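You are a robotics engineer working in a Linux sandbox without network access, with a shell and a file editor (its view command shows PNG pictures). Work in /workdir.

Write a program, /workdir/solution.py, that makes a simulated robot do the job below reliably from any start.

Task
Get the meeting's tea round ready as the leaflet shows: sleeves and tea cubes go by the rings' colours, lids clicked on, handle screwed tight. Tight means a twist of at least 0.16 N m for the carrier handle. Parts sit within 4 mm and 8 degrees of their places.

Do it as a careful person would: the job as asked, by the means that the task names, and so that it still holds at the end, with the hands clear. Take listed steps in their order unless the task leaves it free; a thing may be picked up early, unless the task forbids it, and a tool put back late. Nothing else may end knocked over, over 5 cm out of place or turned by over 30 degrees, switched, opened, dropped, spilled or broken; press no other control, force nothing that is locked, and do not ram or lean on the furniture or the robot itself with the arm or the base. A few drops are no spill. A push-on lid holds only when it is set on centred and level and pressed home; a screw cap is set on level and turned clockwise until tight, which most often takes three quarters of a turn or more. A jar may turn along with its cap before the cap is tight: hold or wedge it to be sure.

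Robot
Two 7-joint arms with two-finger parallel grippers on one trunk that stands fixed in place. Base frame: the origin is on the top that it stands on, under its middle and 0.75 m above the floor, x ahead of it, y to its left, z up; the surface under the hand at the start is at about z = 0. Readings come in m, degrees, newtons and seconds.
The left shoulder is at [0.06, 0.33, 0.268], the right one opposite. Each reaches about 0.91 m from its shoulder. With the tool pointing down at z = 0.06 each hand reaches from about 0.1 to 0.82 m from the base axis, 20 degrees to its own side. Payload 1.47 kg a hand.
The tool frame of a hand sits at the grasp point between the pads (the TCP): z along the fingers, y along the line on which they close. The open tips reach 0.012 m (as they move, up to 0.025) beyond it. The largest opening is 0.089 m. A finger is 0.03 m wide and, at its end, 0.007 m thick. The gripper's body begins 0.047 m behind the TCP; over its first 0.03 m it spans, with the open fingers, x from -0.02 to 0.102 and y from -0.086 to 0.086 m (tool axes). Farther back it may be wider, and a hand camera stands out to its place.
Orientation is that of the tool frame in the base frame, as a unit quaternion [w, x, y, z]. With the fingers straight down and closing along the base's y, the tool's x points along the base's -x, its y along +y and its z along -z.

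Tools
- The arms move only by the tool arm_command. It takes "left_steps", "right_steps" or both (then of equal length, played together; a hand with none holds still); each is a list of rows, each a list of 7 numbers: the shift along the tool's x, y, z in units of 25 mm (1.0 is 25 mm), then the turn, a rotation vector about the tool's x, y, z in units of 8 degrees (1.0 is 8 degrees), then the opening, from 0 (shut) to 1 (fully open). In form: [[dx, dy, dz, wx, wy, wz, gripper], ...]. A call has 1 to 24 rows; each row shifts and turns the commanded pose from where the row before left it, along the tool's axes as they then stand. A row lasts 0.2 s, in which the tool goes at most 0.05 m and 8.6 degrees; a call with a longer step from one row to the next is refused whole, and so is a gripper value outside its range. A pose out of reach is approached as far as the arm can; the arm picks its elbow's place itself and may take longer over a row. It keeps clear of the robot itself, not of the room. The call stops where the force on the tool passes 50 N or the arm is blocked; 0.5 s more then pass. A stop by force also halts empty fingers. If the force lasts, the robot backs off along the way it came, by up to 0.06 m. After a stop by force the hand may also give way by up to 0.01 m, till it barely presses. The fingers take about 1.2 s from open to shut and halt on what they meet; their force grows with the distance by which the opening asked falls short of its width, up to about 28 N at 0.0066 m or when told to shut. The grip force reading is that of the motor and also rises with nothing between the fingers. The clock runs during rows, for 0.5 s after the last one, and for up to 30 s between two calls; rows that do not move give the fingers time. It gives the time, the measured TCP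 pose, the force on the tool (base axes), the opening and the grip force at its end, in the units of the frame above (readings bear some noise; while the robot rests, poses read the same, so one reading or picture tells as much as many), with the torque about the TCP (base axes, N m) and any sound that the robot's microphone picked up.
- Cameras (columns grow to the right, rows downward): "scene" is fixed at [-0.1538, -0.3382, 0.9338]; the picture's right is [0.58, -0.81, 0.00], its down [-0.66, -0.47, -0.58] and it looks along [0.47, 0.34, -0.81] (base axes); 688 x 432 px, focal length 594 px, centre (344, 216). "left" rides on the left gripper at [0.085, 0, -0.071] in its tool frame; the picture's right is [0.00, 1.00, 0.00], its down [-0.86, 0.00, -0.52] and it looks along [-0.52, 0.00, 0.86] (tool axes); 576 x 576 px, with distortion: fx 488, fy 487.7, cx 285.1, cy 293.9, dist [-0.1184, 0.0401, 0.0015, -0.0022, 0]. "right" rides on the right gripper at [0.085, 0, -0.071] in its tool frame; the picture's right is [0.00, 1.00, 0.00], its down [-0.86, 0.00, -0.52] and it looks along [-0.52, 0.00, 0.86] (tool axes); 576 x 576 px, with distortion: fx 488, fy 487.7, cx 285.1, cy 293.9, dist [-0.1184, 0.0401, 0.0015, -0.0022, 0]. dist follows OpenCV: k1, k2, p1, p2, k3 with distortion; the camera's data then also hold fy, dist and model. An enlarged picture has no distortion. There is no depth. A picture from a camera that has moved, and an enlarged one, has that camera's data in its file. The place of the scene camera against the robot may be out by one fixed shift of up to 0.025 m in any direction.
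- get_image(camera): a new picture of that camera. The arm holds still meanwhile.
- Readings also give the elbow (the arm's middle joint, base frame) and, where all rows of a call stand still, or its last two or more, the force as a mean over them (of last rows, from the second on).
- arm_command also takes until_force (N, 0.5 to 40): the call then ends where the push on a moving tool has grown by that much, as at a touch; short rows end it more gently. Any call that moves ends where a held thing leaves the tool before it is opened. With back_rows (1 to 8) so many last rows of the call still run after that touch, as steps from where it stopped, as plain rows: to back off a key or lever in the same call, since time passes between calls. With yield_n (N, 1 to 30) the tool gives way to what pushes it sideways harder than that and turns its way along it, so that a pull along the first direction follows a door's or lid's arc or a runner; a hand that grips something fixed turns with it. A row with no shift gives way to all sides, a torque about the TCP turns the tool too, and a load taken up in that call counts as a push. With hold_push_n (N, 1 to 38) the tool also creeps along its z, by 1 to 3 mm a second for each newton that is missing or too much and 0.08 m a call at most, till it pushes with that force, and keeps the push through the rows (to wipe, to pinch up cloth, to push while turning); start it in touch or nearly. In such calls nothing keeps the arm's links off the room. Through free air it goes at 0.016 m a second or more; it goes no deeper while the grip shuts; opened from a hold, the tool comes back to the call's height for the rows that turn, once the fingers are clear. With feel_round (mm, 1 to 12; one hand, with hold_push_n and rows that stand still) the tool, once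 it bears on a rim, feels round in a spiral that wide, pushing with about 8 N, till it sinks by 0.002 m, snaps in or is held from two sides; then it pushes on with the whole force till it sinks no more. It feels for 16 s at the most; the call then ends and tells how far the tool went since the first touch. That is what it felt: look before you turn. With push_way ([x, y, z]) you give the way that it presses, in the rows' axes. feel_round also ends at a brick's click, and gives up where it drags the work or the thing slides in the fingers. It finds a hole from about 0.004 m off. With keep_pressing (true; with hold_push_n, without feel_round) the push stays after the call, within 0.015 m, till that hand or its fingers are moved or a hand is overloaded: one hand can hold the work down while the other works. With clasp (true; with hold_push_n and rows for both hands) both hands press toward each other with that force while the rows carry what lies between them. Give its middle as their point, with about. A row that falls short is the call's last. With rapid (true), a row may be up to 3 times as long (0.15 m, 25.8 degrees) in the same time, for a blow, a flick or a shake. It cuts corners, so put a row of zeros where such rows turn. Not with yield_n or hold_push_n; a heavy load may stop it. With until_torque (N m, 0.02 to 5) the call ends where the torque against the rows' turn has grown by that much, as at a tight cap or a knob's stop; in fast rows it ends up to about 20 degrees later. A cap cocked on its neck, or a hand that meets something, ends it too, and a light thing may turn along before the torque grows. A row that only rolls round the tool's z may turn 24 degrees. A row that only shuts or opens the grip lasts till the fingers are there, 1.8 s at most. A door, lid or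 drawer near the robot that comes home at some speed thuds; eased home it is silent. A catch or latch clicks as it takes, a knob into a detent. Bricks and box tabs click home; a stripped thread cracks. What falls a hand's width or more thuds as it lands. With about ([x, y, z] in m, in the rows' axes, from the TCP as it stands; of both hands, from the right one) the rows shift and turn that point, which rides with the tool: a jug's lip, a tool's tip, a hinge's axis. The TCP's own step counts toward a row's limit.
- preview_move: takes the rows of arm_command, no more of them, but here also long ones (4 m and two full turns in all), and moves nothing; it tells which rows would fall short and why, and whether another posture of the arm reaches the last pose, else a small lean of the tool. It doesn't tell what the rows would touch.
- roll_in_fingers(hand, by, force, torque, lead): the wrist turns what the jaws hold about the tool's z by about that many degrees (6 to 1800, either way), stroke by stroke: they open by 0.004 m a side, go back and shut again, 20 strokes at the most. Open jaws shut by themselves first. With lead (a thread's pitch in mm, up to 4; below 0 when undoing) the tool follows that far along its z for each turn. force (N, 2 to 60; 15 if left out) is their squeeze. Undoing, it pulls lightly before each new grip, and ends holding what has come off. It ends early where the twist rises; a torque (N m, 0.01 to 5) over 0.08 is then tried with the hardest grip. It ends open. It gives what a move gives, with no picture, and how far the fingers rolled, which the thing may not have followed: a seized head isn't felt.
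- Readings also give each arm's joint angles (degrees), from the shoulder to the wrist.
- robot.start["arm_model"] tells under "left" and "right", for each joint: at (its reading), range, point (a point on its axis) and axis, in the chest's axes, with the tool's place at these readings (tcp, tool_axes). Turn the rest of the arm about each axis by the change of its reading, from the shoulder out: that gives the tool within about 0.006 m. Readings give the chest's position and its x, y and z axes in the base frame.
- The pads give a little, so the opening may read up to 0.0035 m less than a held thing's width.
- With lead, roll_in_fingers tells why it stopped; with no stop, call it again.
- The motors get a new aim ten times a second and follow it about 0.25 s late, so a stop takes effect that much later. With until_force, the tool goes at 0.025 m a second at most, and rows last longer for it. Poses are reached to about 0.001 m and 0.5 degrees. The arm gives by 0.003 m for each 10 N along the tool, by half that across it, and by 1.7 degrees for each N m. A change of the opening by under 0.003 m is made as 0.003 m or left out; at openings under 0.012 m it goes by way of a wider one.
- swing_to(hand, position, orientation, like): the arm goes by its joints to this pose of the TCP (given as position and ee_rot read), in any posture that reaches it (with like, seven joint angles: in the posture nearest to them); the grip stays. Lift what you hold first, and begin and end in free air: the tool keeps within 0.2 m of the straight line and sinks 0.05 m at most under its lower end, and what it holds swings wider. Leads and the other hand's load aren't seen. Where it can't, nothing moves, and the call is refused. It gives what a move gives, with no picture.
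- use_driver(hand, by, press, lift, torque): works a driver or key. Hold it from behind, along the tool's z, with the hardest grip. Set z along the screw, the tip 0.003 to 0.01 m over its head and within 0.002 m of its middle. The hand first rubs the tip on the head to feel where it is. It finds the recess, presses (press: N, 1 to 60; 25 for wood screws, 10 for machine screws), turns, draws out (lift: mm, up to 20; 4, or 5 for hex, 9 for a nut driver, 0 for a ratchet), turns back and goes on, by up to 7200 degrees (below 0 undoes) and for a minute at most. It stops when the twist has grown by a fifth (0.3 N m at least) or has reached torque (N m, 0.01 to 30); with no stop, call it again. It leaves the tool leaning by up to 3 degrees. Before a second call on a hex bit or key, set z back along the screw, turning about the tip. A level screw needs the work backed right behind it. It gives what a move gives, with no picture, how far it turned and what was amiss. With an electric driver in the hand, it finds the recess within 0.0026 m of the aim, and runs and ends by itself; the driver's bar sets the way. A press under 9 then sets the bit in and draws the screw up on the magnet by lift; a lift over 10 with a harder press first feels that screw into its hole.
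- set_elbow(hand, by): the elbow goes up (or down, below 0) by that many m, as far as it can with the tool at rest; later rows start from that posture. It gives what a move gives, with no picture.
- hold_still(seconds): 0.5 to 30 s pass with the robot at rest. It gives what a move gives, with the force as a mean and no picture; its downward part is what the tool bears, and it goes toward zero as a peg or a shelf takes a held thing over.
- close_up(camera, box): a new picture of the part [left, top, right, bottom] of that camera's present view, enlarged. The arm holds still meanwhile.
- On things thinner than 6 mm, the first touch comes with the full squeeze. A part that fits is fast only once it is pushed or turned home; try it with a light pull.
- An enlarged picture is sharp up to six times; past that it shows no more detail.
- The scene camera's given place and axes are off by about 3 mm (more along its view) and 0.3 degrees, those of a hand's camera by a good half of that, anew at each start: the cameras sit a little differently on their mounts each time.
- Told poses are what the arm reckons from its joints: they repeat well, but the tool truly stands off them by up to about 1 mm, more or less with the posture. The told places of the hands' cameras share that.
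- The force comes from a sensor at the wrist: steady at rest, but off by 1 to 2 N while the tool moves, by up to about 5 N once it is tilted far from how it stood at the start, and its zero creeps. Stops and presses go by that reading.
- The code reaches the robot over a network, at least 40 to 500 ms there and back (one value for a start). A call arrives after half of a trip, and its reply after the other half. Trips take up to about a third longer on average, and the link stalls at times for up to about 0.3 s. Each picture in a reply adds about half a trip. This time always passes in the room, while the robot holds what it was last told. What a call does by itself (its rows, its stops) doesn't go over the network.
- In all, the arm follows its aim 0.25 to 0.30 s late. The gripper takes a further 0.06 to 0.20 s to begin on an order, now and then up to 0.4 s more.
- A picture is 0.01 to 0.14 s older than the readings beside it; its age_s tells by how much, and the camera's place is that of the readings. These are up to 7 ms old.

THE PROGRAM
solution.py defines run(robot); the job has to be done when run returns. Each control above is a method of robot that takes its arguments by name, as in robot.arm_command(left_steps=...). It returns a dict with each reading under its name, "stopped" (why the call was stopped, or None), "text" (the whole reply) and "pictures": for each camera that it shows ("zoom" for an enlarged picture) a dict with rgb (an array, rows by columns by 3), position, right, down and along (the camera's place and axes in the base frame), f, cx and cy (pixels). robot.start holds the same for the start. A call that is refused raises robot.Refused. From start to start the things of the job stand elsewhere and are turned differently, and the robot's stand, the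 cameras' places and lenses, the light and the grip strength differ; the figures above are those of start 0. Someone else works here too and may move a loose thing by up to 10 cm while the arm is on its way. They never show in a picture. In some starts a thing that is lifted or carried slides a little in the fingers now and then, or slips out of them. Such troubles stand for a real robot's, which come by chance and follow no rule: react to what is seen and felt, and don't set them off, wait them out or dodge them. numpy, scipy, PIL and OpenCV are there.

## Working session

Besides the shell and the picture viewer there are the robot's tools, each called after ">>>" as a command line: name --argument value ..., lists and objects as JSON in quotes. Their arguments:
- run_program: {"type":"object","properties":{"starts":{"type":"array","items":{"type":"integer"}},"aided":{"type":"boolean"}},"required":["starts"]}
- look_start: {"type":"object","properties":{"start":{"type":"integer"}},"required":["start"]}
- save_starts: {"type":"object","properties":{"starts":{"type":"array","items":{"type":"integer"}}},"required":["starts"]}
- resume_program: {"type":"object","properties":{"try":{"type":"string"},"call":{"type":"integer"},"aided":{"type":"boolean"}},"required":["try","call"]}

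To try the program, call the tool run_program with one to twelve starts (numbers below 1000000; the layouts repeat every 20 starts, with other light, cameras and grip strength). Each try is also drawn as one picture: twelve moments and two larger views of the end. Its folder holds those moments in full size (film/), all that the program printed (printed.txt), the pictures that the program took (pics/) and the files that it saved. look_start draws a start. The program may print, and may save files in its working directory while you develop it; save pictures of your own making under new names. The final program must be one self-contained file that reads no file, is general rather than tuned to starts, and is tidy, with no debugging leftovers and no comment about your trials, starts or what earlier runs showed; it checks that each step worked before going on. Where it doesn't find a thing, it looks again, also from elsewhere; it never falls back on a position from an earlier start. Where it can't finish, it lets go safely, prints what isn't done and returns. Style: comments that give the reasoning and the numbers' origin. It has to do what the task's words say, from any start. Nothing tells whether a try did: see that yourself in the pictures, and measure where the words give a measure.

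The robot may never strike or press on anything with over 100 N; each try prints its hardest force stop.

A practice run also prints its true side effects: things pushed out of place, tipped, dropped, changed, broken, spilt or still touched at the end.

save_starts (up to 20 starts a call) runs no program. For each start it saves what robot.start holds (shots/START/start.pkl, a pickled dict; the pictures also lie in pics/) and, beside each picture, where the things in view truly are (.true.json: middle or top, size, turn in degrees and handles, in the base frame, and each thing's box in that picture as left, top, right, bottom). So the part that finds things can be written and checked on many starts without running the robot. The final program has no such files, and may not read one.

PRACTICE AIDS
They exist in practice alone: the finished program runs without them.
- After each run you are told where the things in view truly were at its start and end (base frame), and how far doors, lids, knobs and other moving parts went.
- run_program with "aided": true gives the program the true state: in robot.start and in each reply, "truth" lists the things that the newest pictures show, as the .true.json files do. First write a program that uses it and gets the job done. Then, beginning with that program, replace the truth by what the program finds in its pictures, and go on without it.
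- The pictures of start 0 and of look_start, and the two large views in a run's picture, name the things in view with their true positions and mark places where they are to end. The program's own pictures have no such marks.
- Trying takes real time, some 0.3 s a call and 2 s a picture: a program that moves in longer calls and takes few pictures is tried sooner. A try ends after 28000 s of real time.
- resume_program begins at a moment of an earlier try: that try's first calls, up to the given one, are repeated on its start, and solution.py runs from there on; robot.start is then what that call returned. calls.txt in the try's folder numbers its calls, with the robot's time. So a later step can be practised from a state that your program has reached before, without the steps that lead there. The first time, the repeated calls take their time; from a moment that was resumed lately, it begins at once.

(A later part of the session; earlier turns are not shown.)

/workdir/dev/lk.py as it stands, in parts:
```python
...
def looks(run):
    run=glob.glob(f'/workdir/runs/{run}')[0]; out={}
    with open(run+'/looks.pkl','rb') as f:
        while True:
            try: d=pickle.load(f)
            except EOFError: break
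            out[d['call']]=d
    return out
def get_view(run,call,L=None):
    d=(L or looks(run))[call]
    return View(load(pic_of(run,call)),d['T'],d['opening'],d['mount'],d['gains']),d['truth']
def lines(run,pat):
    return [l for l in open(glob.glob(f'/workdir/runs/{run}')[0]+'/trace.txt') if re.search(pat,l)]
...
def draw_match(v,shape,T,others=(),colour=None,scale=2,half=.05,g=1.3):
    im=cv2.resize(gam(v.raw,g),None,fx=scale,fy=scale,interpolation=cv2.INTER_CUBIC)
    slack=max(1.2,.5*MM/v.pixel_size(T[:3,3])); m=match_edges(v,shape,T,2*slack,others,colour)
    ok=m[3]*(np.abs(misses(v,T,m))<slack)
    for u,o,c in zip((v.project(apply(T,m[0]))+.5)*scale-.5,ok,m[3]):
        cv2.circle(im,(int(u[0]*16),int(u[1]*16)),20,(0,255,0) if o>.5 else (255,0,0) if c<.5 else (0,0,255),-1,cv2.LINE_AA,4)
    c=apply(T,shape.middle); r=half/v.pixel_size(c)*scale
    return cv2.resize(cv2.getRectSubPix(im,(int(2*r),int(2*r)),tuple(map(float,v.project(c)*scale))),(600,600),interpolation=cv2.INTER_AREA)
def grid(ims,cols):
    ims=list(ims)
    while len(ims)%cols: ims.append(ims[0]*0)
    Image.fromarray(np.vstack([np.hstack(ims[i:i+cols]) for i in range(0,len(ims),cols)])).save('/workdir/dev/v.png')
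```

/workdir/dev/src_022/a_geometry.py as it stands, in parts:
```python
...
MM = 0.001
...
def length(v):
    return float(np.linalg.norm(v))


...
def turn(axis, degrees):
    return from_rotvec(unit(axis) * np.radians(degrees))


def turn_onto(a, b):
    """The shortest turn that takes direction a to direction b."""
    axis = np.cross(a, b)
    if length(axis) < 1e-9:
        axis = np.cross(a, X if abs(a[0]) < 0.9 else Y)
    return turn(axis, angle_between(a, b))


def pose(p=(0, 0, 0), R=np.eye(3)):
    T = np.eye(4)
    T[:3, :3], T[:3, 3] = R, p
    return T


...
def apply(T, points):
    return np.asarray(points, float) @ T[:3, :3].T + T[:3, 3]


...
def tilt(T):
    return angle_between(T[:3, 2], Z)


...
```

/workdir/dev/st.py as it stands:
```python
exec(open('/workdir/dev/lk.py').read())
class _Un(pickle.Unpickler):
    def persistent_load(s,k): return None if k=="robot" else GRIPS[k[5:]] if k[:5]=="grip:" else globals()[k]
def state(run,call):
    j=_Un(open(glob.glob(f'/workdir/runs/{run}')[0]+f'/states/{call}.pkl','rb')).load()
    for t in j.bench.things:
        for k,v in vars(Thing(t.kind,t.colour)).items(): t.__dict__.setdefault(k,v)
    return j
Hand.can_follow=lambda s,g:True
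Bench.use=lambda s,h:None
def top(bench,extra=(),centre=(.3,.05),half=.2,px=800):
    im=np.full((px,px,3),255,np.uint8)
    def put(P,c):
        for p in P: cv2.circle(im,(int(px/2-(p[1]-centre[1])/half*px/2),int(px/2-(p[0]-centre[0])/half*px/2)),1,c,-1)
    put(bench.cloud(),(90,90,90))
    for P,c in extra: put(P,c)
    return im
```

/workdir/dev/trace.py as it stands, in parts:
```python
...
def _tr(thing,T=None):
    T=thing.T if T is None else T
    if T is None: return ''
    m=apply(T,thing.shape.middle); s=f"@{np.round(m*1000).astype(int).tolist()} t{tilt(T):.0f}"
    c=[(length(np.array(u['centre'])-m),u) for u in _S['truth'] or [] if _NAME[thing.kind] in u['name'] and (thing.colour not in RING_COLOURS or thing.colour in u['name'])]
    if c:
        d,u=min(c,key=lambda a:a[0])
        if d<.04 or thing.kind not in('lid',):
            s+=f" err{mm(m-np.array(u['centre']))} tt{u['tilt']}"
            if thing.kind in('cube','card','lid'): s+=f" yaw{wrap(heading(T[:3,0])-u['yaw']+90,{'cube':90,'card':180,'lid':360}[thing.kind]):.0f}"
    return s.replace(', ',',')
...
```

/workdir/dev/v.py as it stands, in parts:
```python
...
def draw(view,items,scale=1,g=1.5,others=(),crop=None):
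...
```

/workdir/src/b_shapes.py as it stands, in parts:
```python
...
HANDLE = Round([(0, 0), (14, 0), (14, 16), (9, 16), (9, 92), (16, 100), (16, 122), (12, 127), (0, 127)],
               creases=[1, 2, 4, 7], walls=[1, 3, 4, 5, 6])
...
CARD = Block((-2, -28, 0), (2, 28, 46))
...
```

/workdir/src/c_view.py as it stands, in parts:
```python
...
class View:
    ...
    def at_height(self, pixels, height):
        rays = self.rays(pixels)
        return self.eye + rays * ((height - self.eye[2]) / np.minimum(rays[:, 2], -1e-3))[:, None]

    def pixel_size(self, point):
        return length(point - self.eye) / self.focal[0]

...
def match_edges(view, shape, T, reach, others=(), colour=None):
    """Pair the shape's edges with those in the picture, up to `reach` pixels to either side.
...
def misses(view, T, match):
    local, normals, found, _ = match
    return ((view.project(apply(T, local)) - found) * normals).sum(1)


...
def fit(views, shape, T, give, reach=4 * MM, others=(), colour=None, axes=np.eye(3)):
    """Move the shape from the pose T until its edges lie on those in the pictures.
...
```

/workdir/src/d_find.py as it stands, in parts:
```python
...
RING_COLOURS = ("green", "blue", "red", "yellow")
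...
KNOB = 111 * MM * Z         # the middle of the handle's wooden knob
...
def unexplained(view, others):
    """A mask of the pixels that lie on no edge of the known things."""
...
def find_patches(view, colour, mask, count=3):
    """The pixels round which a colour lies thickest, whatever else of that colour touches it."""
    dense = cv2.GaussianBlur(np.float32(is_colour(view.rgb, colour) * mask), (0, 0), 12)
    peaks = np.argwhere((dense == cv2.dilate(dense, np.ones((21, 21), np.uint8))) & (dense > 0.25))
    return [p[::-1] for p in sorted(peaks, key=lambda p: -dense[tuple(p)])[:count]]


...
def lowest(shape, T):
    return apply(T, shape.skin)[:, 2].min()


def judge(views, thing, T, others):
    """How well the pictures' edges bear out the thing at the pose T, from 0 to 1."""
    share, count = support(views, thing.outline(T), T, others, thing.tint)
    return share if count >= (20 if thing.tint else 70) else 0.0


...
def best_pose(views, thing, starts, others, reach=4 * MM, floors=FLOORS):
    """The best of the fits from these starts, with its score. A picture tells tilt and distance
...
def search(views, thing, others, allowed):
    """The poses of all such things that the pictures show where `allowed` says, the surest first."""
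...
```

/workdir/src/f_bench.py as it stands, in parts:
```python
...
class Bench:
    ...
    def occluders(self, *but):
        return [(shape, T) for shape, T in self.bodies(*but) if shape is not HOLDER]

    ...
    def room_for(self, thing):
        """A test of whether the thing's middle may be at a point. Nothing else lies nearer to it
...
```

>>> run_program --starts '[61,64,71,74,67,70]' --aided true

```text
start 61: the program ran to its end; ended at 1500 s after 844 calls; force stops 0; side effects: none; picture: runs/023_start61/film.png
truly, at the start (base frame, m): green cup sleeve middle [0.357, 0.26, 0.022], turned -90.0 degrees; small tea cup middle [0.452, 0.355, 0.038], turned -90.0 degrees; green tea cube middle [0.265, -0.193, 0.02], turned -13.0 degrees; red cup sleeve middle [0.452, -0.06, 0.022], turned -90.0 degrees; small tea cup middle [0.501, -0.161, 0.038], turned -171.0 degrees; red tea cube middle [0.243, 0.244, 0.02], turned -178.0 degrees; yellow cup sleeve middle [0.357, -0.06, 0.022], turned -90.0 degrees; small tea cup middle [0.356, 0.364, 0.038], turned -90.0 degrees; yellow tea cube middle [0.271, 0.4, 0.02], turned -19.0 degrees; blue cup sleeve middle [0.452, 0.26, 0.022], turned -90.0 degrees; small tea cup middle [0.357, -0.155, 0.038], turned -90.0 degrees; blue tea cube middle [0.243, -0.016, 0.02], turned 75.0 degrees; room card middle [0.222, 0.15, 0.031], turned -90.0 degrees; cup lid middle [0.484, 0.454, 0.017], turned -21.0 degrees; cup lid middle [0.508, -0.254, 0.015], turned 107.0 degrees; cup lid middle [0.316, 0.481, 0.017], turned -23.0 degrees
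truly, at the end (base frame, m): green cup sleeve middle [0.431, 0.148, 0.044], turned -61.0 degrees; red cup sleeve middle [0.431, 0.052, 0.044], turned -76.0 degrees; yellow cup sleeve middle [0.335, 0.148, 0.044], turned -136.0 degrees; small tea cup middle [0.335, 0.149, 0.044], turned -136.0 degrees; yellow tea cube middle [0.335, 0.15, 0.031], turned 1.0 degrees; blue cup sleeve middle [0.334, 0.052, 0.044], turned -136.0 degrees; room card middle [0.283, 0.1, 0.059], turned -90.0 degrees; cup lid middle [0.431, 0.148, 0.078], turned -92.0 degrees; cup lid middle [0.431, 0.052, 0.078], turned -93.0 degrees; cup lid middle [0.329, 0.273, 0.017], turned 99.0 degrees; cup lid middle [0.334, 0.052, 0.078], turned -83.0 degrees; carrier handle middle [0.382, 0.1, 0.1], turned -100.0 degrees; wireless charging pad middle [0.36, -0.525, 0.005], turned -90.0 degrees; mobile phone middle [0.35, -0.665, 0.004], turned -6.0 degrees; charging pad cord middle [0.5, -0.607, 0.002]; tea towel middle [0.446, 0.815, 0.003], its own corners [[0.32, 0.915, 0.001], [0.319, 0.909, 0.003], [0.327, 0.91, 0.004], [0.33, 0.913, 0.007]], 26% lying open
Not in place: card, lid.

start 64: the program ran to its end; ended at 1232 s after 725 calls; force stops 0; side effects: none; picture: runs/023_start64/film.png
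truly, at the start (base frame, m): green cup sleeve middle [0.357, 0.16, 0.022], turned -90.0 degrees; small tea cup middle [0.496, 0.254, 0.038], turned -1.0 degrees; green tea cube middle [0.272, -0.284, 0.02], turned 12.0 degrees; red cup sleeve middle [0.452, -0.16, 0.022], turned -90.0 degrees; small tea cup middle [0.468, -0.277, 0.038], turned -127.0 degrees; red tea cube middle [0.179, 0.131, 0.016], turned -16.0 degrees; yellow cup sleeve middle [0.357, -0.16, 0.022], turned -90.0 degrees; small tea cup middle [0.357, 0.255, 0.038], turned -90.0 degrees; yellow tea cube middle [0.206, 0.212, 0.02], turned 90.0 degrees; blue cup sleeve middle [0.452, 0.16, 0.022], turned -90.0 degrees; small tea cup middle [0.337, -0.284, 0.038], turned 92.0 degrees; blue tea cube middle [0.177, -0.131, 0.016], turned 160.0 degrees; room card middle [0.222, 0.05, 0.031], turned -90.0 degrees; cup lid middle [0.461, 0.394, 0.017], turned 127.0 degrees; cup lid middle [0.451, -0.381, 0.017], turned 151.0 degrees; cup lid middle [0.348, 0.393, 0.017], turned -43.0 degrees
truly, at the end (base frame, m): green cup sleeve middle [0.43, 0.048, 0.044], turned -106.0 degrees; small tea cup middle [0.43, 0.048, 0.044], turned -34.0 degrees; green tea cube middle [0.43, 0.048, 0.031], turned 90.0 degrees; red cup sleeve middle [0.431, -0.049, 0.044], turned -104.0 degrees; small tea cup middle [0.431, -0.048, 0.044], turned -96.0 degrees; red tea cube middle [0.389, -0.034, 0.048], turned -127.0 degrees; yellow cup sleeve middle [0.335, 0.049, 0.044], turned -61.0 degrees; blue cup sleeve middle [0.335, -0.048, 0.044], turned -119.0 degrees; room card middle [0.282, 0.0, 0.059], turned -90.0 degrees; cup lid middle [0.445, 0.144, 0.017], turned 50.0 degrees; cup lid middle [0.443, -0.145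, 0.017], turned 117.0 degrees; cup lid middle [0.335, 0.048, 0.078], turned -90.0 degrees; cup lid middle [0.335, -0.048, 0.078], turned -88.0 degrees; carrier handle middle [0.382, 0.0, 0.1], turned -158.0 degrees; wireless charging pad middle [0.36, -0.625, 0.005], turned -90.0 degrees; tea towel middle [0.446, 0.715, 0.003], its own corners [[0.32, 0.815, 0.001], [0.319, 0.809, 0.003], [0.327, 0.81, 0.004], [0.33, 0.813, 0.007]], 26% lying open
Not in place: card, red cube, lid, lid.

start 71: the program ran to its end; ended at 1429 s after 790 calls; force stops 0; side effects: none; picture: runs/023_start71/film.png
truly, at the start (base frame, m): green cup sleeve middle [0.357, 0.21, 0.022], turned -90.0 degrees; small tea cup middle [0.264, 0.21, 0.038], turned -111.0 degrees; green tea cube middle [0.165, -0.23, 0.012], turned -167.0 degrees; red cup sleeve middle [0.452, -0.11, 0.022], turned -90.0 degrees; small tea cup middle [0.354, -0.21, 0.038], turned -41.0 degrees; red tea cube middle [0.179, 0.126, 0.016], turned -90.0 degrees; yellow cup sleeve middle [0.321, -0.108, 0.022], turned 8.0 degrees; small tea cup middle [0.357, 0.305, 0.038], turned -90.0 degrees; yellow tea cube middle [0.223, 0.337, 0.02], turned 74.0 degrees; blue cup sleeve middle [0.452, 0.21, 0.022], turned -90.0 degrees; small tea cup middle [0.232, -0.299, 0.038], turned 143.0 degrees; blue tea cube middle [0.262, -0.11, 0.02], turned -90.0 degrees; room card middle [0.222, 0.1, 0.031], turned -90.0 degrees; cup lid middle [0.448, 0.366, 0.017], turned -11.0 degrees; cup lid middle [0.452, -0.3, 0.017], turned -90.0 degrees; cup lid middle [0.357, 0.4, 0.017], turned -90.0 degrees
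truly, at the end (base frame, m): blue cup sleeve middle [0.335, 0.002, 0.044], turned -122.0 degrees; cup lid middle [0.334, 0.001, 0.078], turned -90.0 degrees; carrier handle middle [0.383, 0.05, 0.1], turned 126.0 degrees; wireless charging pad middle [0.36, -0.575, 0.005], turned -90.0 degrees; mobile phone middle [0.35, -0.715, 0.004], turned -6.0 degrees; charging pad cord middle [0.5, -0.657, 0.002]; charging pad plug middle [0.519, -0.679, 0.01], turned 163.0 degrees
Not in place: card, lid.

start 74: the program ran to its end; ended at 1271 s after 706 calls; force stops 0; side effects: none; picture: runs/023_start74/film.png
truly, at the start (base frame, m): green cup sleeve middle [0.357, 0.21, 0.022], turned -90.0 degrees; small tea cup middle [0.253, 0.246, 0.038], turned 164.0 degrees; green tea cube middle [0.227, -0.223, 0.02], turned -122.0 degrees; red cup sleeve middle [0.452, -0.11, 0.022], turned -90.0 degrees; small tea cup middle [0.452, -0.205, 0.038], turned -90.0 degrees; red tea cube middle [0.181, 0.136, 0.017], turned -48.0 degrees; yellow cup sleeve middle [0.365, -0.175, 0.022], turned -45.0 degrees; small tea cup middle [0.205, 0.388, 0.038], turned 106.0 degrees; yellow tea cube middle [0.195, 0.317, 0.02], turned -78.0 degrees; blue cup sleeve middle [0.441, 0.202, 0.022], turned 147.0 degrees; small tea cup middle [0.179, -0.15, 0.035], turned -35.0 degrees; blue tea cube middle [0.273, -0.08, 0.02], turned -2.0 degrees; room card middle [0.222, 0.1, 0.031], turned -90.0 degrees; cup lid middle [0.447, 0.385, 0.017], turned 6.0 degrees; cup lid middle [0.431, -0.341, 0.017], turned -165.0 degrees; cup lid middle [0.357, 0.4, 0.017], turned -90.0 degrees
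truly, at the end (base frame, m): green cup sleeve middle [0.43, 0.099, 0.044], turned -88.0 degrees; small tea cup middle [0.429, 0.098, 0.044], turned 151.0 degrees; green tea cube middle [0.405, 0.06, 0.048], turned -99.0 degrees; red cup sleeve middle [0.431, 0.003, 0.048], turned -88.0 degrees; small tea cup middle [0.431, 0.003, 0.047], turned -74.0 degrees; yellow cup sleeve middle [0.333, 0.098, 0.044], turned -15.0 degrees; blue cup sleeve middle [0.332, 0.002, 0.044], turned 153.0 degrees; room card middle [0.282, 0.05, 0.059], turned -90.0 degrees; cup lid middle [0.431, 0.153, 0.041], turned -59.0 degrees; cup lid middle [0.435, 0.006, 0.08], turned -88.0 degrees; cup lid middle [0.333, 0.098, 0.078], turned -91.0 degrees; cup lid middle [0.332, 0.002, 0.078], turned -84.0 degrees; carrier handle middle [0.387, -0.044, 0.064], turned 128.0 degrees; wireless charging pad middle [0.36, -0.575, 0.005], turned -90.0 degrees; mobile phone middle [0.35, -0.715, 0.004], turned -6.0 degrees; tea towel middle [0.446, 0.765, 0.003], its own corners [[0.32, 0.865, 0.001], [0.319, 0.859, 0.003], [0.327, 0.86, 0.004], [0.33, 0.863, 0.007]], 26% lying open
Not in place: card, handle, green cube, lid.

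start 67: the program ran to its end; ended at 1407 s after 810 calls; force stops 0; side effects: none; picture: runs/023_start67/film.png
truly, at the start (base frame, m): green cup sleeve middle [0.361, 0.237, 0.022], turned -59.0 degrees; small tea cup middle [0.452, 0.305, 0.038], turned -90.0 degrees; green tea cube middle [0.231, -0.2, 0.02], turned -152.0 degrees; red cup sleeve middle [0.452, -0.11, 0.022], turned -90.0 degrees; small tea cup middle [0.247, -0.297, 0.038], turned 175.0 degrees; red tea cube middle [0.286, 0.243, 0.02], turned 139.0 degrees; yellow cup sleeve middle [0.362, -0.165, 0.022], turned 106.0 degrees; small tea cup middle [0.178, 0.365, 0.035], turned -98.0 degrees; yellow tea cube middle [0.262, 0.351, 0.02], turned -143.0 degrees; blue cup sleeve middle [0.452, 0.21, 0.022], turned -90.0 degrees; small tea cup middle [0.18, -0.12, 0.036], turned 105.0 degrees; blue tea cube middle [0.272, -0.154, 0.02], turned 163.0 degrees; room card middle [0.222, 0.1, 0.031], turned -90.0 degrees; cup lid middle [0.513, 0.419, 0.015], turned -122.0 degrees; cup lid middle [0.509, -0.358, 0.013], turned -160.0 degrees; cup lid middle [0.357, 0.4, 0.017], turned -90.0 degrees
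truly, at the end (base frame, m): green cup sleeve middle [0.425, 0.097, 0.044], turned -72.0 degrees; small tea cup middle [0.426, 0.097, 0.044], turned -121.0 degrees; green tea cube middle [0.427, 0.098, 0.031], turned -88.0 degrees; red cup sleeve middle [0.428, 0.002, 0.044], turned -74.0 degrees; yellow cup sleeve middle [0.329, 0.096, 0.044], turned 123.0 degrees; small tea cup middle [0.33, 0.095, 0.044], turned -120.0 degrees; yellow tea cube middle [0.329, 0.096, 0.031], turned -179.0 degrees; blue cup sleeve middle [0.332, 0.0, 0.044], turned -118.0 degrees; room card middle [0.28, 0.047, 0.059], turned -89.0 degrees; cup lid middle [0.453, 0.187, 0.017], turned 60.0 degrees; cup lid middle [0.427, 0.002, 0.078], turned -87.0 degrees; cup lid middle [0.333, 0.132, 0.069], turned -79.0 degrees; cup lid middle [0.331, 0.0, 0.078], turned -88.0 degrees; carrier handle middle [0.378, 0.049, 0.1], turned 37.0 degrees; wireless charging pad middle [0.36, -0.575, 0.005], turned -90.0 degrees; mobile phone middle [0.35, -0.715, 0.004], turned -6.0 degrees
Not in place: lid, lid.

start 70: the program ran to its end; ended at 1148 s after 718 calls; force stops 0; side effects: none; picture: runs/023_start70/film.png
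truly, at the start (base frame, m): green cup sleeve middle [0.357, 0.31, 0.022], turned -90.0 degrees; green tea cube middle [0.228, -0.038, 0.02], turned -15.0 degrees; red cup sleeve middle [0.452, -0.01, 0.022], turned -90.0 degrees; small tea cup middle [0.241, -0.117, 0.038], turned -31.0 degrees; red tea cube middle [0.242, 0.264, 0.02], turned 128.0 degrees; yellow cup sleeve middle [0.343, -0.007, 0.022], turned 164.0 degrees; small tea cup middle [0.357, 0.405, 0.038], turned -90.0 degrees; yellow tea cube middle [0.263, 0.365, 0.02], turned -44.0 degrees; blue cup sleeve middle [0.452, 0.31, 0.022], turned -90.0 degrees; small tea cup middle [0.357, -0.105, 0.038], turned -90.0 degrees; blue tea cube middle [0.215, 0.035, 0.02], turned 25.0 degrees; room card middle [0.222, 0.2, 0.031], turned -90.0 degrees; cup lid middle [0.469, 0.511, 0.017], turned -40.0 degrees; cup lid middle [0.472, -0.224, 0.017], turned 149.0 degrees; cup lid middle [0.357, 0.5, 0.017], turned -90.0 degrees; cup lid middle [0.357, -0.2, 0.017], turned -90.0 degrees
truly, at the end (base frame, m): green cup sleeve middle [0.43, 0.197, 0.044], turned -104.0 degrees; small tea cup middle [0.334, 0.198, 0.044], turned 52.0 degrees; red cup sleeve middle [0.425, 0.104, 0.052], turned -69.0 degrees; red tea cube middle [0.429, 0.107, 0.036], turned -109.0 degrees; yellow cup sleeve middle [0.333, 0.199, 0.044], turned 117.0 degrees; small tea cup middle [0.43, 0.197, 0.044], turned -117.0 degrees; yellow tea cube middle [0.333, 0.197, 0.031], turned 90.0 degrees; blue cup sleeve middle [0.334, 0.101, 0.044], turned -116.0 degrees; small tea cup middle [0.425, 0.104, 0.049], turned -69.0 degrees; room card middle [0.282, 0.15, 0.059], turned -90.0 degrees; cup lid middle [0.43, 0.197, 0.078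], turned -90.0 degrees; cup lid middle [0.443, -0.035, 0.017], turned 121.0 degrees; cup lid middle [0.343, 0.322, 0.017], turned 73.0 degrees; cup lid middle [0.333, 0.101, 0.078], turned -87.0 degrees; carrier handle middle [0.368, 0.127, 0.069], turned 12.0 degrees; mobile phone middle [0.35, -0.615, 0.004], turned -6.0 degrees
Not in place: handle, lid, lid.
```

```bash
cd /workdir && cat > dev/ds.py <<'E'
# compact account of what followed each drop
import sys,glob,re
for run in sorted(sum((glob.glob(f'/workdir/runs/{a}*') for a in sys.argv[1:]),[])):
    print('==',run.split('/')[-1]); on=False; out=''
    for l in open(run+'/trace.txt'):
        t=l[5:].strip()
        if t.startswith('DROP') or 'left the tool' in t:
            if out: print(out)
            out=t if t.startswith('DROP') else 'SLIP'; on=True; continue
        if 'Error' in t or 'END' in t: print(out); out=''; print(t[:150])
        if not on: continue
        if t.startswith('find'): out+=' |'+t.split()[-1]
        elif t.startswith('search'):
            m=re.match(r"search#(\d+) cpu(\d+) found \[(.*)\] missing",t); f=re.sub(r"[a-z' ]*@|'| yaw-?\d+",'',m[3])
            out+=f" S{m[1]}/{m[2]}s:{f or '-'}"
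        elif t.startswith('plan'): out+=' P:'+('none' if 'NONE' in t else re.search(r'lean(\S+)',t)[1])
        elif t.startswith('inspect'):
            m=re.match(r'inspect#(\d+) [a-z ]+ ([\d.]+) @(\S+) (t\d+)',t)
            if 'LOST' in t or float(m[2])<.7: out+=f" I{m[1]}={m[2]}{m[3]}{m[4]}"
        elif 'take FAILED' in t: out+=' X'
        elif t.startswith('=>'):
            out+=' '+t
            if ' OK' in t: print(out); out=''; on=False
        elif t.startswith('GAVE') or t.startswith('REF') or 'blocked' in t: out+=' '+t[:50]
    if out: print(out)
E
python3 dev/ds.py 023 | sed 's/P:none P:none P:none/P000/g; s/P:none P:none/P00/g; s/\.0\b//g' | cut -c1-330
```

```text
== 023_start61
DROP green cube at [397, 80, 133] |f257 S267/7s:[355,-52,20] t0 err[1.9,0.9,-0] tt90 P:0/0 => green cube OK 0.39
DROP red cube at [352, 134, 133] |f303 S313/13s:[286,217,19] t8 err[-1.5,1.5,-1.1] tt90 P:8/0 P:1/0 => red cube OK 0.32
DROP blue cube at [335, 53, 133] |f361 S371/10s:[287,32,48] t0 err[1.2,-0.3,-0] tt90 P:0/0 => blue cube OK 0.18
DROP yellow cube at [300, 207, 135] |f415 S424/9s:[249,281,20] t0 err[1.6,0.5,-0.1] tt0 P:0/0 => yellow cube OK 0.42
DROP lid at [338, 147, 122] |f461 S471/8s:[329,272,16] t180 err[0.1,-0.6,-0.6] tt180 P000 X P:0/0
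DROP lid at [340, 0, 122] |f493 S502/8s:[335,-29,10] t10 P:none P:2/12 P:0/0 => lid OK 0.24
DROP lid at [473, -109, 145] |f545 S554/7s:[477,-136,16] t0 err[0.3,0.3,-0.5] tt0 P:0/0 P:0/0 => lid OK 0.27
DROP lid at [431, 148, 123] |f606 S616/8s:[446,229,16] t0 err[0,-0.8,-0.6] tt0 P:0/0 P:0/0 => lid OK 0.27
DROP card at [283, 103, 110] |f663 S672/3s:[280,101,72] t87 err[-0.7,1,12.7] tt3 P:none P:27/60 P:none P:12/12 I681=0.47[280,58,31]t0 S681/4s:[280,102,72] t90 err[-1,2.5,12.6] tt3 X P:none P:30/60 I689=0.51[282,85,70]t97 P:none P:37/60 I695=0.25[284,85,70]t97 S695/1s:[279,289,29] t13 err[-1.7,188.9,-30.1] tt3 X P:13/0 I704=0.12[
DROP handle at [370, 66, 231] |f771 S780/23s:[390,-12,39] t72 P:none P:12/60 P:0/0 => handle OK 0.06

END real2507 cpu230 mem418
== 023_start64
DROP green cube at [430, 49, 136] |f254 S263/6s:[432,52,34] t6 err[-0.1,1.7,3.2] tt0 P:15/12
DROP blue cube at [338, -46, 135] |f290 S300/8s:[295,-67,48] t0 err[0.2,1.1,-0] tt90 P:30/30 P:30/30 => blue cube OK 0.11
DROP red cube at [427, -48, 138] |f351 S360/7s:[389,-32,48] t0 err[-0.1,1.7,0] tt90 P00 X P:0/0
DROP yellow cube at [313, 75, 134] |f375 S384/7s:[270,127,20] t0 err[-0.2,0.6,-0] tt0 P:0/0 => yellow cube OK 0.29
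DROP lid at [326, -217, 121] |f421 S430/7s:[326,-264,16] t0 P:0/0 P:0/0 => lid OK 0.20
DROP lid at [429, -48, 124] |f484 S493/7s:[443,-143,16] t180 err[-0,1.9,-0.6] tt180 P000 X P:0/0 P:0/0
DROP lid at [334, 49, 124] |f507 S517/7s:[334,60,80] t9 err[-0.1,0.7,-0.9] tt9 P:9/0 P:10/0 => lid OK 0.21
DROP lid at [430, 49, 122] |f562 S572/7s:[444,145,16] t180 err[-0.6,0.7,-0.5] tt180 P000 X P000 X P000 X P000 X GAVE UP the lid would not go into its place P:3/0 P:0/0
DROP card at [281, 1, 109] |f586 S595/3s:[282,-1,72] t84 err[-0.2,-1,12.5] tt0 P:none P:32/52 P:none P:12/12 I606=0.02[285,77,31]t0 S606/4s:[280,9,44] t88 err[-2,8.8,-15.4] tt0 X P00 X P00 X GAVE UP the card would not go into its place P00 P:3/1 P:none P:31/60 P:0/0
DROP handle at [340, -132, 232] |f678 S687/32s:[311,-215,71] t0 P:0/0 => handle OK 0.08

END real2144 cpu198 mem420
== 023_start67
DROP yellow cube at [335, 97, 135] |f262 S272/6s:[330,95,31] t4 err[0.3,0.3,0.2] tt90 P:1/0
DROP green cube at [350, -21, 134] |f300 S310/11s:[310,-81,20] t0 err[-0.3,1.1,-0] tt0 P:0/0 => green cube OK 0.37
DROP red cube at [357, 124, 134] |f344 S354/12s:[319,190,20] t0 err[1,1.6,-0] tt0 P:0/0 => red cube OK 0.17
DROP blue cube at [335, 1, 134] |f388 S398/7s:[298,-81,20] t0 err[-0.8,0.9,-0] tt0 P:0/0
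SLIP |f408 S418/9s:[298,-84,22] t6 err[0.8,0.2,2.4] tt0 P:6/0 P:0/0 => blue cube OK 0.14
DROP lid at [337, -80, 122] |f461 S470/9s:[342,-94,16] t0 P:0/0 P:0/0 I479=0.50[341,-95,16]t0 X P:0/0 I486=0.20[334,-93,17]t0 S486/5s:[274,-101,16] t0 X P:2/0 P:8/0
DROP lid at [455, -106, 124] |f499 S508/10s:[472,-191,16] t0 err[1,1.4,-0.6] tt0 P:0/0 P:0/0 => lid OK 0.26
DROP lid at [335, 97, 122] |f552 S562/9s:[342,136,38] t129 err[5.5,1.5,-30.8] tt60 P00 P:9/60 I566=0.57[340,131,44]t180 P000 X P000 X P:11/0 P:10/0
DROP lid at [430, 98, 140] |f581 S591/10s:[457,189,17] t180 err[1.2,1,-0.5] tt180 P000 X P000 X P:0/0 P:0/0 => lid OK 0.21
DROP card at [282, 50, 118] |f645 S654/2s:[221,101,32] t11 err[-1.7,0.6,0.9] tt4 P:11/0 P:18/0 => card FAILED 2.24 P:none P:12/12 P:4/0 => card OK 0.17
DROP handle at [348, 39, 232] |f738 S748/34s:[206,-25,19] t93 P:none P:33/60 P:0/0 => handle OK 0.06

END real2633 cpu225 mem424
== 023_start70
DROP red cube at [430, 103, 135] |f246 S255/6s:[434,106,41] t43 err[-0.6,0.7,2.1] tt136 I269=0.50[432,108,31]t0 S269/11s:[434,104,39] t43 err[-0.6,0.4,0.8] tt137 P:0/0
DROP yellow cube at [334, 198, 132] |f281 S291/7s:[334,286,20] t0 err[-0.1,1,-0] tt180 P:0/0 => yellow cube OK 0.28
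DROP blue cube at [340, 102, 171] |f341 S350/9s:[336,99,34] t2 err[-1.1,0.8,3] tt0 P:0/0
DROP green cube at [358, 114, 134] |f377 S386/14s:[292,17,20] t0 err[-1,0.4,-0] tt180 P:0/0 => green cube OK 0.25
DROP lid at [333, 198, 122] |f466 S475/8s:[342,322,16] t180 err[-1.1,0,-0.5] tt180 P000 X P:0/0
DROP lid at [347, -74, 122] |f497 S506/7s:[347,-95,16] t0 P:0/0 P:0/0 => lid OK 0.28
DROP lid at [431, 102, 123] |f553 S563/9s:[442,-34,16] t180 err[-0.5,0.9,-0.6] tt180 P000 X P000 X P:0/0 P:0/0
DROP lid at [438, 276, 122] |f577 S586/8s:[451,368,17] t0 err[-0.4,1,-0.5] tt0 P:0/0 P:0/0 => lid OK 0.36
DROP card at [282, 150, 119] |f626 S635/3s:[275,160,69] t16 err[0.4,2.2,10.3] tt4 P:none P:4/12 P:10/0 X P:15/0 P:5/0 => card OK 0.12
DROP handle at [382, 151, 233] |f685 S695/22s:[371,128,80] t81 P:none P:35/52 I699=0.51[371,127,81]t78 P:none P:38/45 I704=0.53[358,111,88]t85 X P:none P:39/52 I710=0.42[363,110,84]t81 S710/20s:[457,104,117] t118 X P:none P:62/60 I716=0.35[458,105,116]t117 S716/14s:[365,59,105] t96 err[-2.6,-67.8,35.6] tt71 X GAVE UP the handle 
END real1595 cpu249 mem422
== 023_start71
SLIP |f231 S241/9s:[437,-101,38] t0 err[1,-0.2,-0] tt0 P:10/10 => cup OK 0.03
DROP yellow cube at [281, 214, 134] |f276 S285/11s:[265,257,20] t0 err[1.1,-0.2,-0] tt0 P:0/0 => yellow cube OK 0.14
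DROP red cube at [398, 15, 136] |f329 S338/7s:[336,49,48] t2 err[1.2,-0,-0.1] tt0 P:2/0 => red cube OK 0.10
DROP blue cube at [335, 2, 125] |f373 S382/9s:[334,2,34] t6 err[0.4,1.5,3.2] tt0 P:18/12 P:12/12
DROP green cube at [291, -80, 133] |f402 S411/15s:[229,-153,20] t0 err[1.1,0.4,0] tt90 P:0/0 => green cube OK 0.26
DROP lid at [346, -149, 122] |f456 S465/7s:[349,-178,16] t0 P:0/0 P:0/0 => lid OK 0.28
DROP lid at [443, -150, 121] |f515 S524/7s:[451,-256,17] t0 err[1,0.3,-0.5] tt0 P:0/0 P:0/0 => lid OK 0.19
DROP lid at [337, 98, 122] |f578 S588/9s:[341,166,26] t23 err[0.6,-0.9,-6.7] tt32 P:23/0 P:33/0 => lid OK 0.22
DROP lid at [432, 96, 123] |f632 S641/8s:[449,184,16] t180 err[0.9,0.1,-0.5] tt180 P000 X P000 X P000 X GAVE UP the lid would not go into its place P:0/0
DROP card at [283, 48, 118] |f652 S662/3s:[238,81,11] t83 err[-13.2,0.5,-3.1] tt80 P00 X P00 X P00 X GAVE UP the card would not go into its place P:none P:24/60 P:0/0
DROP handle at [382, 50, 232] |f699 S708/40s:[459,58,47] t94 P00 P:4/1 P:none P:44/45 P:0/0 => handle OK 0.04

END real2438 cpu247 mem423
== 023_start74
DROP green cube at [431, 99, 134] |f264 S273/4s:[407,61,49] t3 err[-0.4,1.5,1.3] tt0 P00 X P:0/0
DROP blue cube at [334, 4, 133] |f284 S294/8s:[295,-86,18] t3 err[-0.7,-0,-1.9] tt180 P:3/0 => blue cube OK 0.33
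DROP yellow cube at [337, 97, 134] |f328 S338/8s:[331,97,32] t1 err[-0.7,1.6,1.4] tt90 P:15/12
DROP red cube at [430, -2, 126] |f367 S377/7s:[425,1,34] t5 err[-0.8,1.3,3.4] tt0 P00 X P00 X GAVE UP the green cube would not go into its place P:0/0 P:0/0
DROP lid at [336, 135, 121] |f406 S416/9s:[341,232,17] t0 err[-0.5,0.7,-0.5] tt0 P:0/0 P:0/0 => lid OK 0.28
DROP lid at [430, 98, 122] |f462 S471/6s:[335,97,87] t137 err[1,-0.1,9.3] tt0 P00 P:62/15 I477=0.34[335,100,90]t131 S477/3s:- X |f477 S486/8s:[411,19,64] t127 P:5/0 P:11/0
DROP lid at [324, -181, 127] |f500 S509/6s:[320,-258,16] t0 P:0/0 P:0/0 => lid OK 0.31
DROP lid at [431, -29, 144] |f559 S568/7s:[431,-83,16] t0 err[-0.3,0.9,-0.6] tt0 P:0/0 P:0/0 => lid OK 0.24
DROP card at [282, 57, 110] |f615 S624/5s:[283,53,43] t105 err[1.3,3.2,-16.3] tt5 P00 X P00 X P00 X GAVE UP the card would not go into its place P:none P:33/60 P:none P:33/60 P:0/0
DROP handle at [361, -16, 240] |f660 S670/27s:[413,-25,64] t0 P:0/0 I674=0.40[422,-30,70]t20 S674/16s:[357,-7,90] t110 X P:none P:50/60 I681=0.52[148,58,51]t89 P:none P:48/45 I688=0.06[149,58,51]t89 S688/0s:- X |f690 REFUSED swing_to it found no way there; nothing mo S700/9s:- S705/10s:- GAVE UP the handle was not found
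END real1657 cpu247 mem422
```

```bash
cd /workdir && for f in runs/0{15,18,19,20,21,22,23}*/trace.txt; do grep -B3 "left the tool" $f | grep -E "left the tool|inspect" | awk -v f=$f '{l[NR]=$0} END{for(i=2;i<=NR;i++) if(l[i]~/left the tool/ && l[i-1]~/inspect/) {split(f,a,"/"); print a[2], substr(l[i-1],1,62), "->", substr(l[i],1,4), substr(l[i],index(l[i],"tool")+4,32)}}'; done; grep -h "load#" runs/0{15,20,22,23}*/trace.txt | python3 -c "
import sys,re
for l in sys.stdin:
    m=re.search(r'moved \[(.*?)\]',l)
    if m and max(abs(float(x)) for x in m[1].split(','))>3.5: print(re.sub(r'err.*w ','',l.strip())[:110])"
```

```text
015_start4  608   inspect#403 lid 0.95 @[348,393,16] t0 err[-0.3,-0.4,-0. ->  614  heard=thud [336.5, 96.4, 121.8]
020_start30  710   inspect#511 handle 0.93 @[225,95,71] t0  ->  713  [224.9, 94.6, 231.7] w 0.0 F [0
022_start52  489   inspect#333 yellow cube 0.96 @[239,330,20] t0 err[2.1,2 ->  495  [310.3, 167.2, 133.5] w 18.5 F 
022_start53  541   inspect#390 lid 0.95 @[496,475,15] t12 err[-0.7,1.2,0.1 ->  546  [483.0, 397.9, 122.0] w 46.1 F 
022_start57  689   inspect#475 card 0.96 @[172,98,31] t0 err[-0.0,-1.5,-0. ->  692  [171.5, 97.2, 118.8] w 0.0 F [-
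022_start57  787   inspect#541 handle 0.96 @[220,-211,71] t0  ->  790  [219.8, -210.8, 231.7] w 0.0 F 
023_start67  633   inspect#406 blue cube 1.00 @[298,-83,20] t0 err[-0.8,-0 ->  636  [297.9, -81.9, 134.4] w 18.3 F 
023_start71  366   inspect#228 cup 0.83 @[233,-299,38] t0 err[0.8,0.3,0.1] ->  372  [448.3, -19.1, 148.3] w 0.0 F [
237   load#155 cup 0.82 @[337,101,99] t5 6.4 moved [1.5, -4.9, -2.4]
302   load#201 cup 0.81 @[429,4,98] t3 6.8 moved [1.3, -3.8, 0.0]
332   load#221 cup 0.82 @[332,3,98] t4 6.8 moved [0.0, -3.8, -0.3]
248   load#156 cup 0.78 @[337,149,98] t3 5.9 moved [1.8, -3.7, -0.9]
351   load#227 cup 0.84 @[428,52,98] t4 6.8 moved [0.1, -3.9, -0.2]
253   load#160 cup 0.81 @[332,47,98] t4 7.2 moved [0.6, 4.2, -1.4]
282   load#183 cup 0.77 @[431,49,100] t4 6.7 moved [0.5, -4.3, -2.0]
319   load#208 cup 0.85 @[331,-45,97] t3 7.2 moved [0.9, -3.6, 0.1]
328   load#177 cup 0.82 @[433,100,99] t3 6.4 moved [1.7, -4.8, -1.1]
369   load#201 cup 0.76 @[336,3,98] t3 6.0 moved [0.8, -4.7, -1.4]
257   load#157 cup 0.52 @[335,94,99] t3 7.1 moved [1.2, 4.5, -1.7]
326   load#205 cup 0.76 @[336,2,98] t3 7.1 moved [1.4, 3.6, -0.1]
359   load#228 cup 0.48 @[432,0,98] t3 7.1 moved [0.4, 3.8, -1.3]
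291   load#182 cup 0.62 @[332,45,95] t6 7.3 moved [-0.7, 6.3, 2.1]
324   load#205 cup 0.67 @[430,46,98] t4 6.8 moved [1.1, 3.8, -0.7]
396   load#254 cup 0.51 @[434,-48,98] t4 7.3 moved [2.1, 4.6, -0.9]
327   load#176 cup 0.64 @[382,49,99] t4 6.8 moved [1.7, -3.9, -1.8]
370   load#201 cup 0.57 @[285,-48,99] t3 6.8 moved [0.0, 3.8, -1.7]
434   load#239 cup 0.58 @[382,-50,99] t4 6.5 moved [0.8, 4.5, -1.8]
260   load#151 cup 0.68 @[331,95,99] t4 7.3 moved [0.8, 4.1, -0.9]
295   load#174 cup 0.67 @[428,95,97] t3 6.3 moved [0.8, 3.7, -0.3]
288   load#156 cup 0.62 @[286,148,99] t4 6.8 moved [1.6, -3.9, -0.9]
352   load#244 cup 0.56 @[428,-4,99] t4 6.8 moved [0.2, 3.8, -0.8]
254   load#159 cup 0.55 @[332,97,100] t4 6.4 moved [0.1, 4.5, -1.5]
285   load#182 cup 0.58 @[429,96,98] t3 7.1 moved [0.4, 4.2, -1.1]
315   load#203 cup 0.56 @[336,3,99] t3 6.9 moved [0.6, -3.7, -0.8]
354   load#228 cup 0.53 @[428,4,99] t4 6.9 moved [0.8, -3.7, -0.5]
601   load#436 lid 0.58 0.97 @[335,1,86] t1 w 50.8 moved [1.0, 0.5, 6.3]
578   load#414 lid 0.64 0.97 @[333,51,87] t1 w 51.3 moved [-0.4, -0.5, 5.3]
344   load#232 cup 0.69 0.73 @[430,-47,102] t3 6.1 moved [-0.3, -1.8, -3.6]
```

```bash
cd /workdir/dev && cat > h4.py <<'E'
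exec(open('/workdir/dev/st.py').read())
ims=[]
for run,c,m in (('023_start61',672,(283,100,59)),('023_start71',662,(245,81,14)),('023_start61',471,(329,272,16)),('023_start70',695,(371,128,70)),('023_start74',670,(387,-44,64)),('023_start64',360,(389,-34,48)),('023_start74',273,(405,60,48)),('023_start67',562,(336,134,68))):
    v,_=get_view(run,c); ims.append(cv2.resize(draw(v,[],3,1.5,crop=(np.array(m)*MM,.075)),(400,400),interpolation=cv2.INTER_AREA))
grid(ims,4)
E
python3 h4.py
```

```text
(no output)
```

View /workdir/dev/v.png

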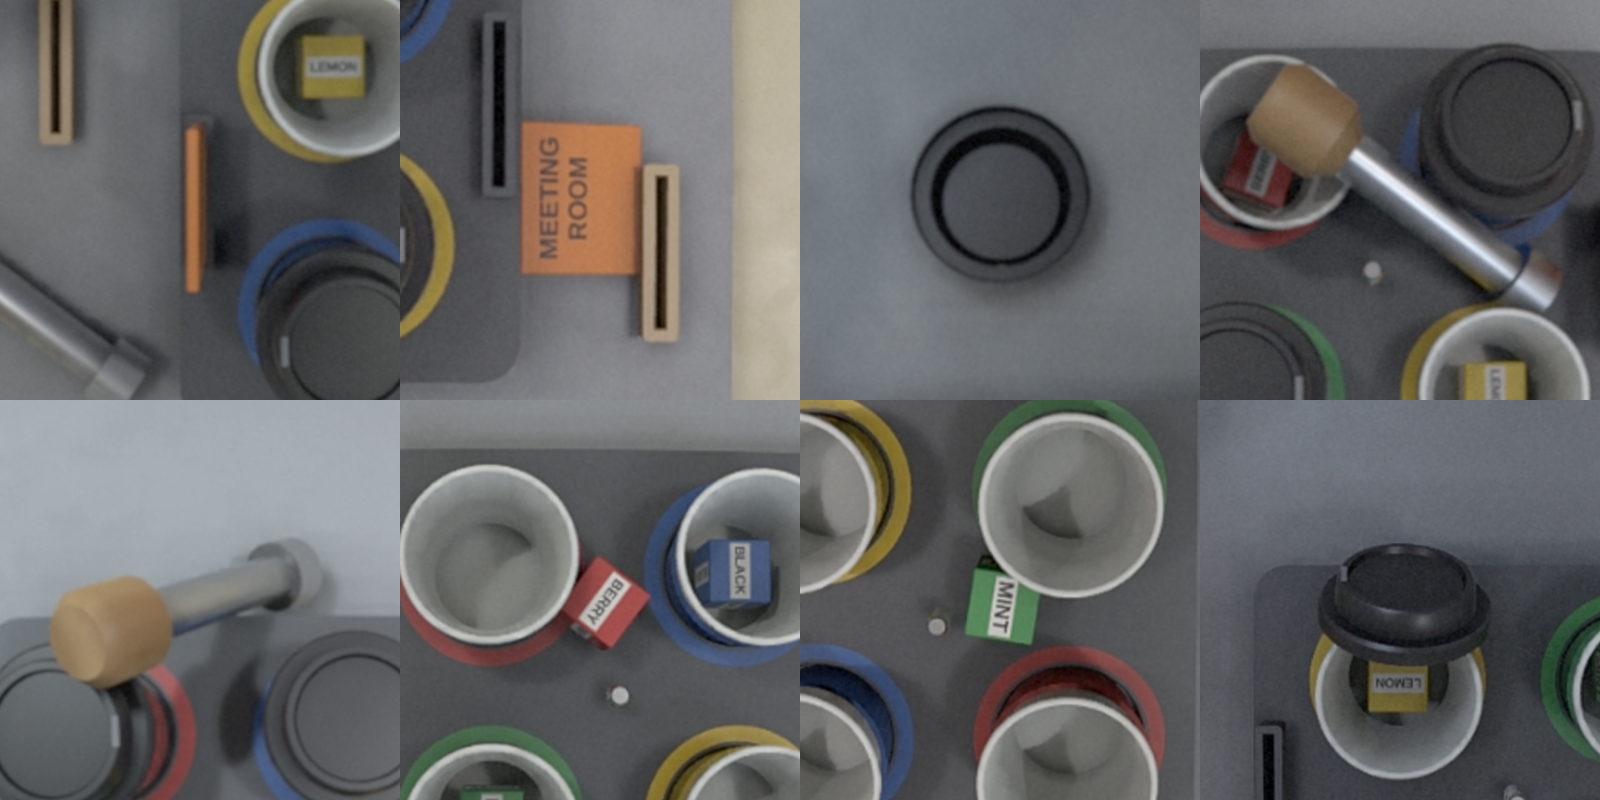

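```bash
cd /workdir/dev && cat > fl.py <<'E'
# offline harness for fallen things
exec(open('/workdir/dev/st.py').read())
NAME={'sleeve':'sleeve','cup':'small tea cup','cube':'cube','lid':'lid','card':'card','handle':'handle'}
def case(run,f):
    j=state(run,f'f{f}'); L=looks(run); calls=[c for c in L if c>f][:2]
    vs=[get_view(run,c,L) for c in calls[::-1]]
    name=[l for l in lines(run,f'state f{f}$')][0][5:].split('state')[0].replace('find','').strip()
    t=[t for t in j.bench.things if t.lost and t.name==name][0]
    j.bench.working={[h for h in j.bench.hands if h.side==L[calls[0]]['side']][0]}
    return j,t,[v for v,_ in vs],vs[0][1]
def desc(t,T,tr):
    m=apply(T,t.shape.middle); s=f"{np.round(m*1000).astype(int).tolist()} t{tilt(T):.0f}"
    c=[(length(np.array(u['centre'])-m),u) for u in tr or [] if NAME[t.kind] in u['name'] and (t.colour not in RING_COLOURS or t.colour in u['name'])]
    if c:
        d,u=min(c,key=lambda a:a[0]); s+=f" d{d*1000:.0f} tt{u['tilt']}"
    return s
def cases(pat,kind):
    for run in sorted(glob.glob('/workdir/runs/'+pat)):
        run=run.split('/')[-1]; L=lines(run,'.')
        for a,b in zip(L,L[1:]):
            if 'DROP' in a and kind in a:
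                k=[l for l in L[L.index(a):] if 'state f' in l][0]; yield run,int(k.split('state f')[1])
def detect(run,f):
    j,t,vs,tr=case(run,f); t0=time.time()
    r=search(vs,t,j.bench.occluders(),j.bench.room_for(t))
    print(run[4:],f,f'{time.time()-t0:.0f}s',' | '.join(f'{s:.2f} '+desc(t,T,tr) for s,T in r[:3]),flush=True)
    return j,t,vs,tr,r
E
cat > h5.py <<'E'
exec(open('/workdir/dev/fl.py').read())
for run,f in cases('023*','card'):
    j,t,vs,tr,r=detect(run,f)
    u=[u for u in tr if 'card' in u['name']][0]
    if u['tilt']<10:
        s,T=best_pose(vs,t,[pose(np.array(u['centre'])-CARD.middle)],j.bench.occluders()); print('    true',round(s,2),desc(t,T,tr))
for run,f,c in (('023_start70',685,(368,127,69)),('023_start74',660,(387,-44,64))):
    j,t,vs,tr=case(run,f); print([u for u in tr if 'handle' in u['name']])
    O=j.bench.occluders()
    for v in vs: print([v.at_height(p,.1)[0] for p in find_patches(v,'wood',unexplained(v,O))])
E
python3 h5.py
```

```text
start61 663 3s 0.96 [280, 101, 72] t87 d13 tt3
    true 0.79 [281, 102, 60] t6 d2 tt3
start64 586 3s 0.94 [282, -1, 72] t84 d13 tt0
    true 0.94 [282, 0, 59] t6 d1 tt0
start67 645 2s 0.89 [221, 101, 32] t11 d2 tt4 | 0.80 [228, 101, 68] t95 d38 tt4
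    true 0.89 [221, 101, 31] t11 d2 tt4
start70 626 4s 0.87 [275, 160, 69] t16 d11 tt4
    true 0.89 [276, 161, 61] t10 d4 tt4
start71 652 4s 0.81 [238, 81, 11] t83 d14 tt80 | 0.63 [254, 84, 69] t89 d55 tt80
start74 615 5s 0.86 [283, 53, 43] t105 d17 tt5 | 0.68 [282, 57, 96] t88 d38 tt5
    true 0.79 [282, 51, 58] t4 d1 tt5
[]
[array([0.4101, 0.109 , 0.1   ]), array([0.2606, 0.1958, 0.1   ]), array([0.539 , 0.2465, 0.1   ])]
[array([0.4105, 0.1027, 0.1   ])]
[]
[array([ 0.4084, -0.0308,  0.1   ]), array([0.255 , 0.0796, 0.1   ])]
[array([ 0.4198, -0.0152,  0.1   ]), array([0.2548, 0.0663, 0.1   ])]
```

```bash
cd /workdir/dev && cat > h6.py <<'E'
exec(open('/workdir/dev/fl.py').read())
ims=[]
for run,f in (('023_start70',685),('023_start74',660)):
    j,t,vs,tr=case(run,f); O=j.bench.occluders()
    p=[find_patches(v,'wood',unexplained(v,O))[0] for v in vs]
    H=np.arange(.01,.14,.002); d=[length(vs[0].at_height(p[0],h)[0]-vs[1].at_height(p[1],h)[0]) for h in H]
    k=vs[0].at_height(p[0],H[np.argmin(d)])[0]; print('knob',k,min(d))
    turns=[turn_onto(Z,u) for l in range(0,121,6) for u in [turn(Z,a)@turn(Y,l)@Z for a in np.linspace(0,360,max(1,int(72*np.sin(np.radians(l)))),endpoint=False)]]
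    S=[pose(k-R@KNOB,R) for R in turns]; t0=time.time(); r0=[];r1=[]
    for T in S:
        a=b=n=0
        for v in vs:
            px=4*MM/v.pixel_size(T[:3,3]); m=match_edges(v,HANDLE,T,px); a+=m[3].sum(); n+=len(m[3])
            if len(m[3]): b+=(m[3]*np.exp(-(misses(v,T,m)/(px/2))**2)).sum()
        r0.append(a/max(n,40)); r1.append(b/max(n,40))
    print(len(S),time.time()-t0)
    for r in (r0,r1):
        F=[]
        for i in np.argsort(r)[::-1][:20]:
            T=fit(vs,HANDLE,S[i],(20,20,4,15,15,30),4*MM,O); F.append((judge(vs,t,T,O),T))
        print([round(float(s),2) for s,_ in F])
    s,T=max(F,key=lambda f:f[0]); print(desc(t,T,None),lowest(HANDLE,T))
    ims+=[cv2.resize(draw_match(v,HANDLE,T,O,half=.08),(400,400)) for v in vs]
grid(ims,4)
E
python3 h6.py
```

```text
knob [0.412  0.1027 0.082 ] 0.0004910023461779415
1053 6.42322301864624
[0.53, 0.47, 0.54, 0.54, 0.48, 0.51, 0.46, 0.56, 0.54, 0.49, 0.51, 0.53, 0.5, 0.57, 0.48, 0.49, 0.52, 0.46, 0.52, 0.54]
[0.47, 0.56, 0.46, 0.46, 0.49, 0.53, 0.48, 0.44, 0.45, 0.48, 0.46, 0.5, 0.44, 0.38, 0.44, 0.54, 0.46, 0.5, 0.48, 0.54]
[375, 134, 83] t84 0.061933239491442964
knob [ 0.4019 -0.0216  0.138 ] 0.009836282797798508
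1053 6.697922468185425
[0.27, 0.31, 0.31, 0.3, 0.29, 0.27, 0.31, 0.29, 0.27, 0.3, 0.33, 0.3, 0.35, 0.26, 0.3, 0.3, 0.34, 0.3, 0.27, 0.3]
[0.31, 0.34, 0.29, 0.3, 0.31, 0.33, 0.29, 0.31, 0.33, 0.3, 0.3, 0.29, 0.34, 0.31, 0.3, 0.31, 0.27, 0.3, 0.32, 0.37]
[409, 21, 110] t61 0.06689248482431512
```

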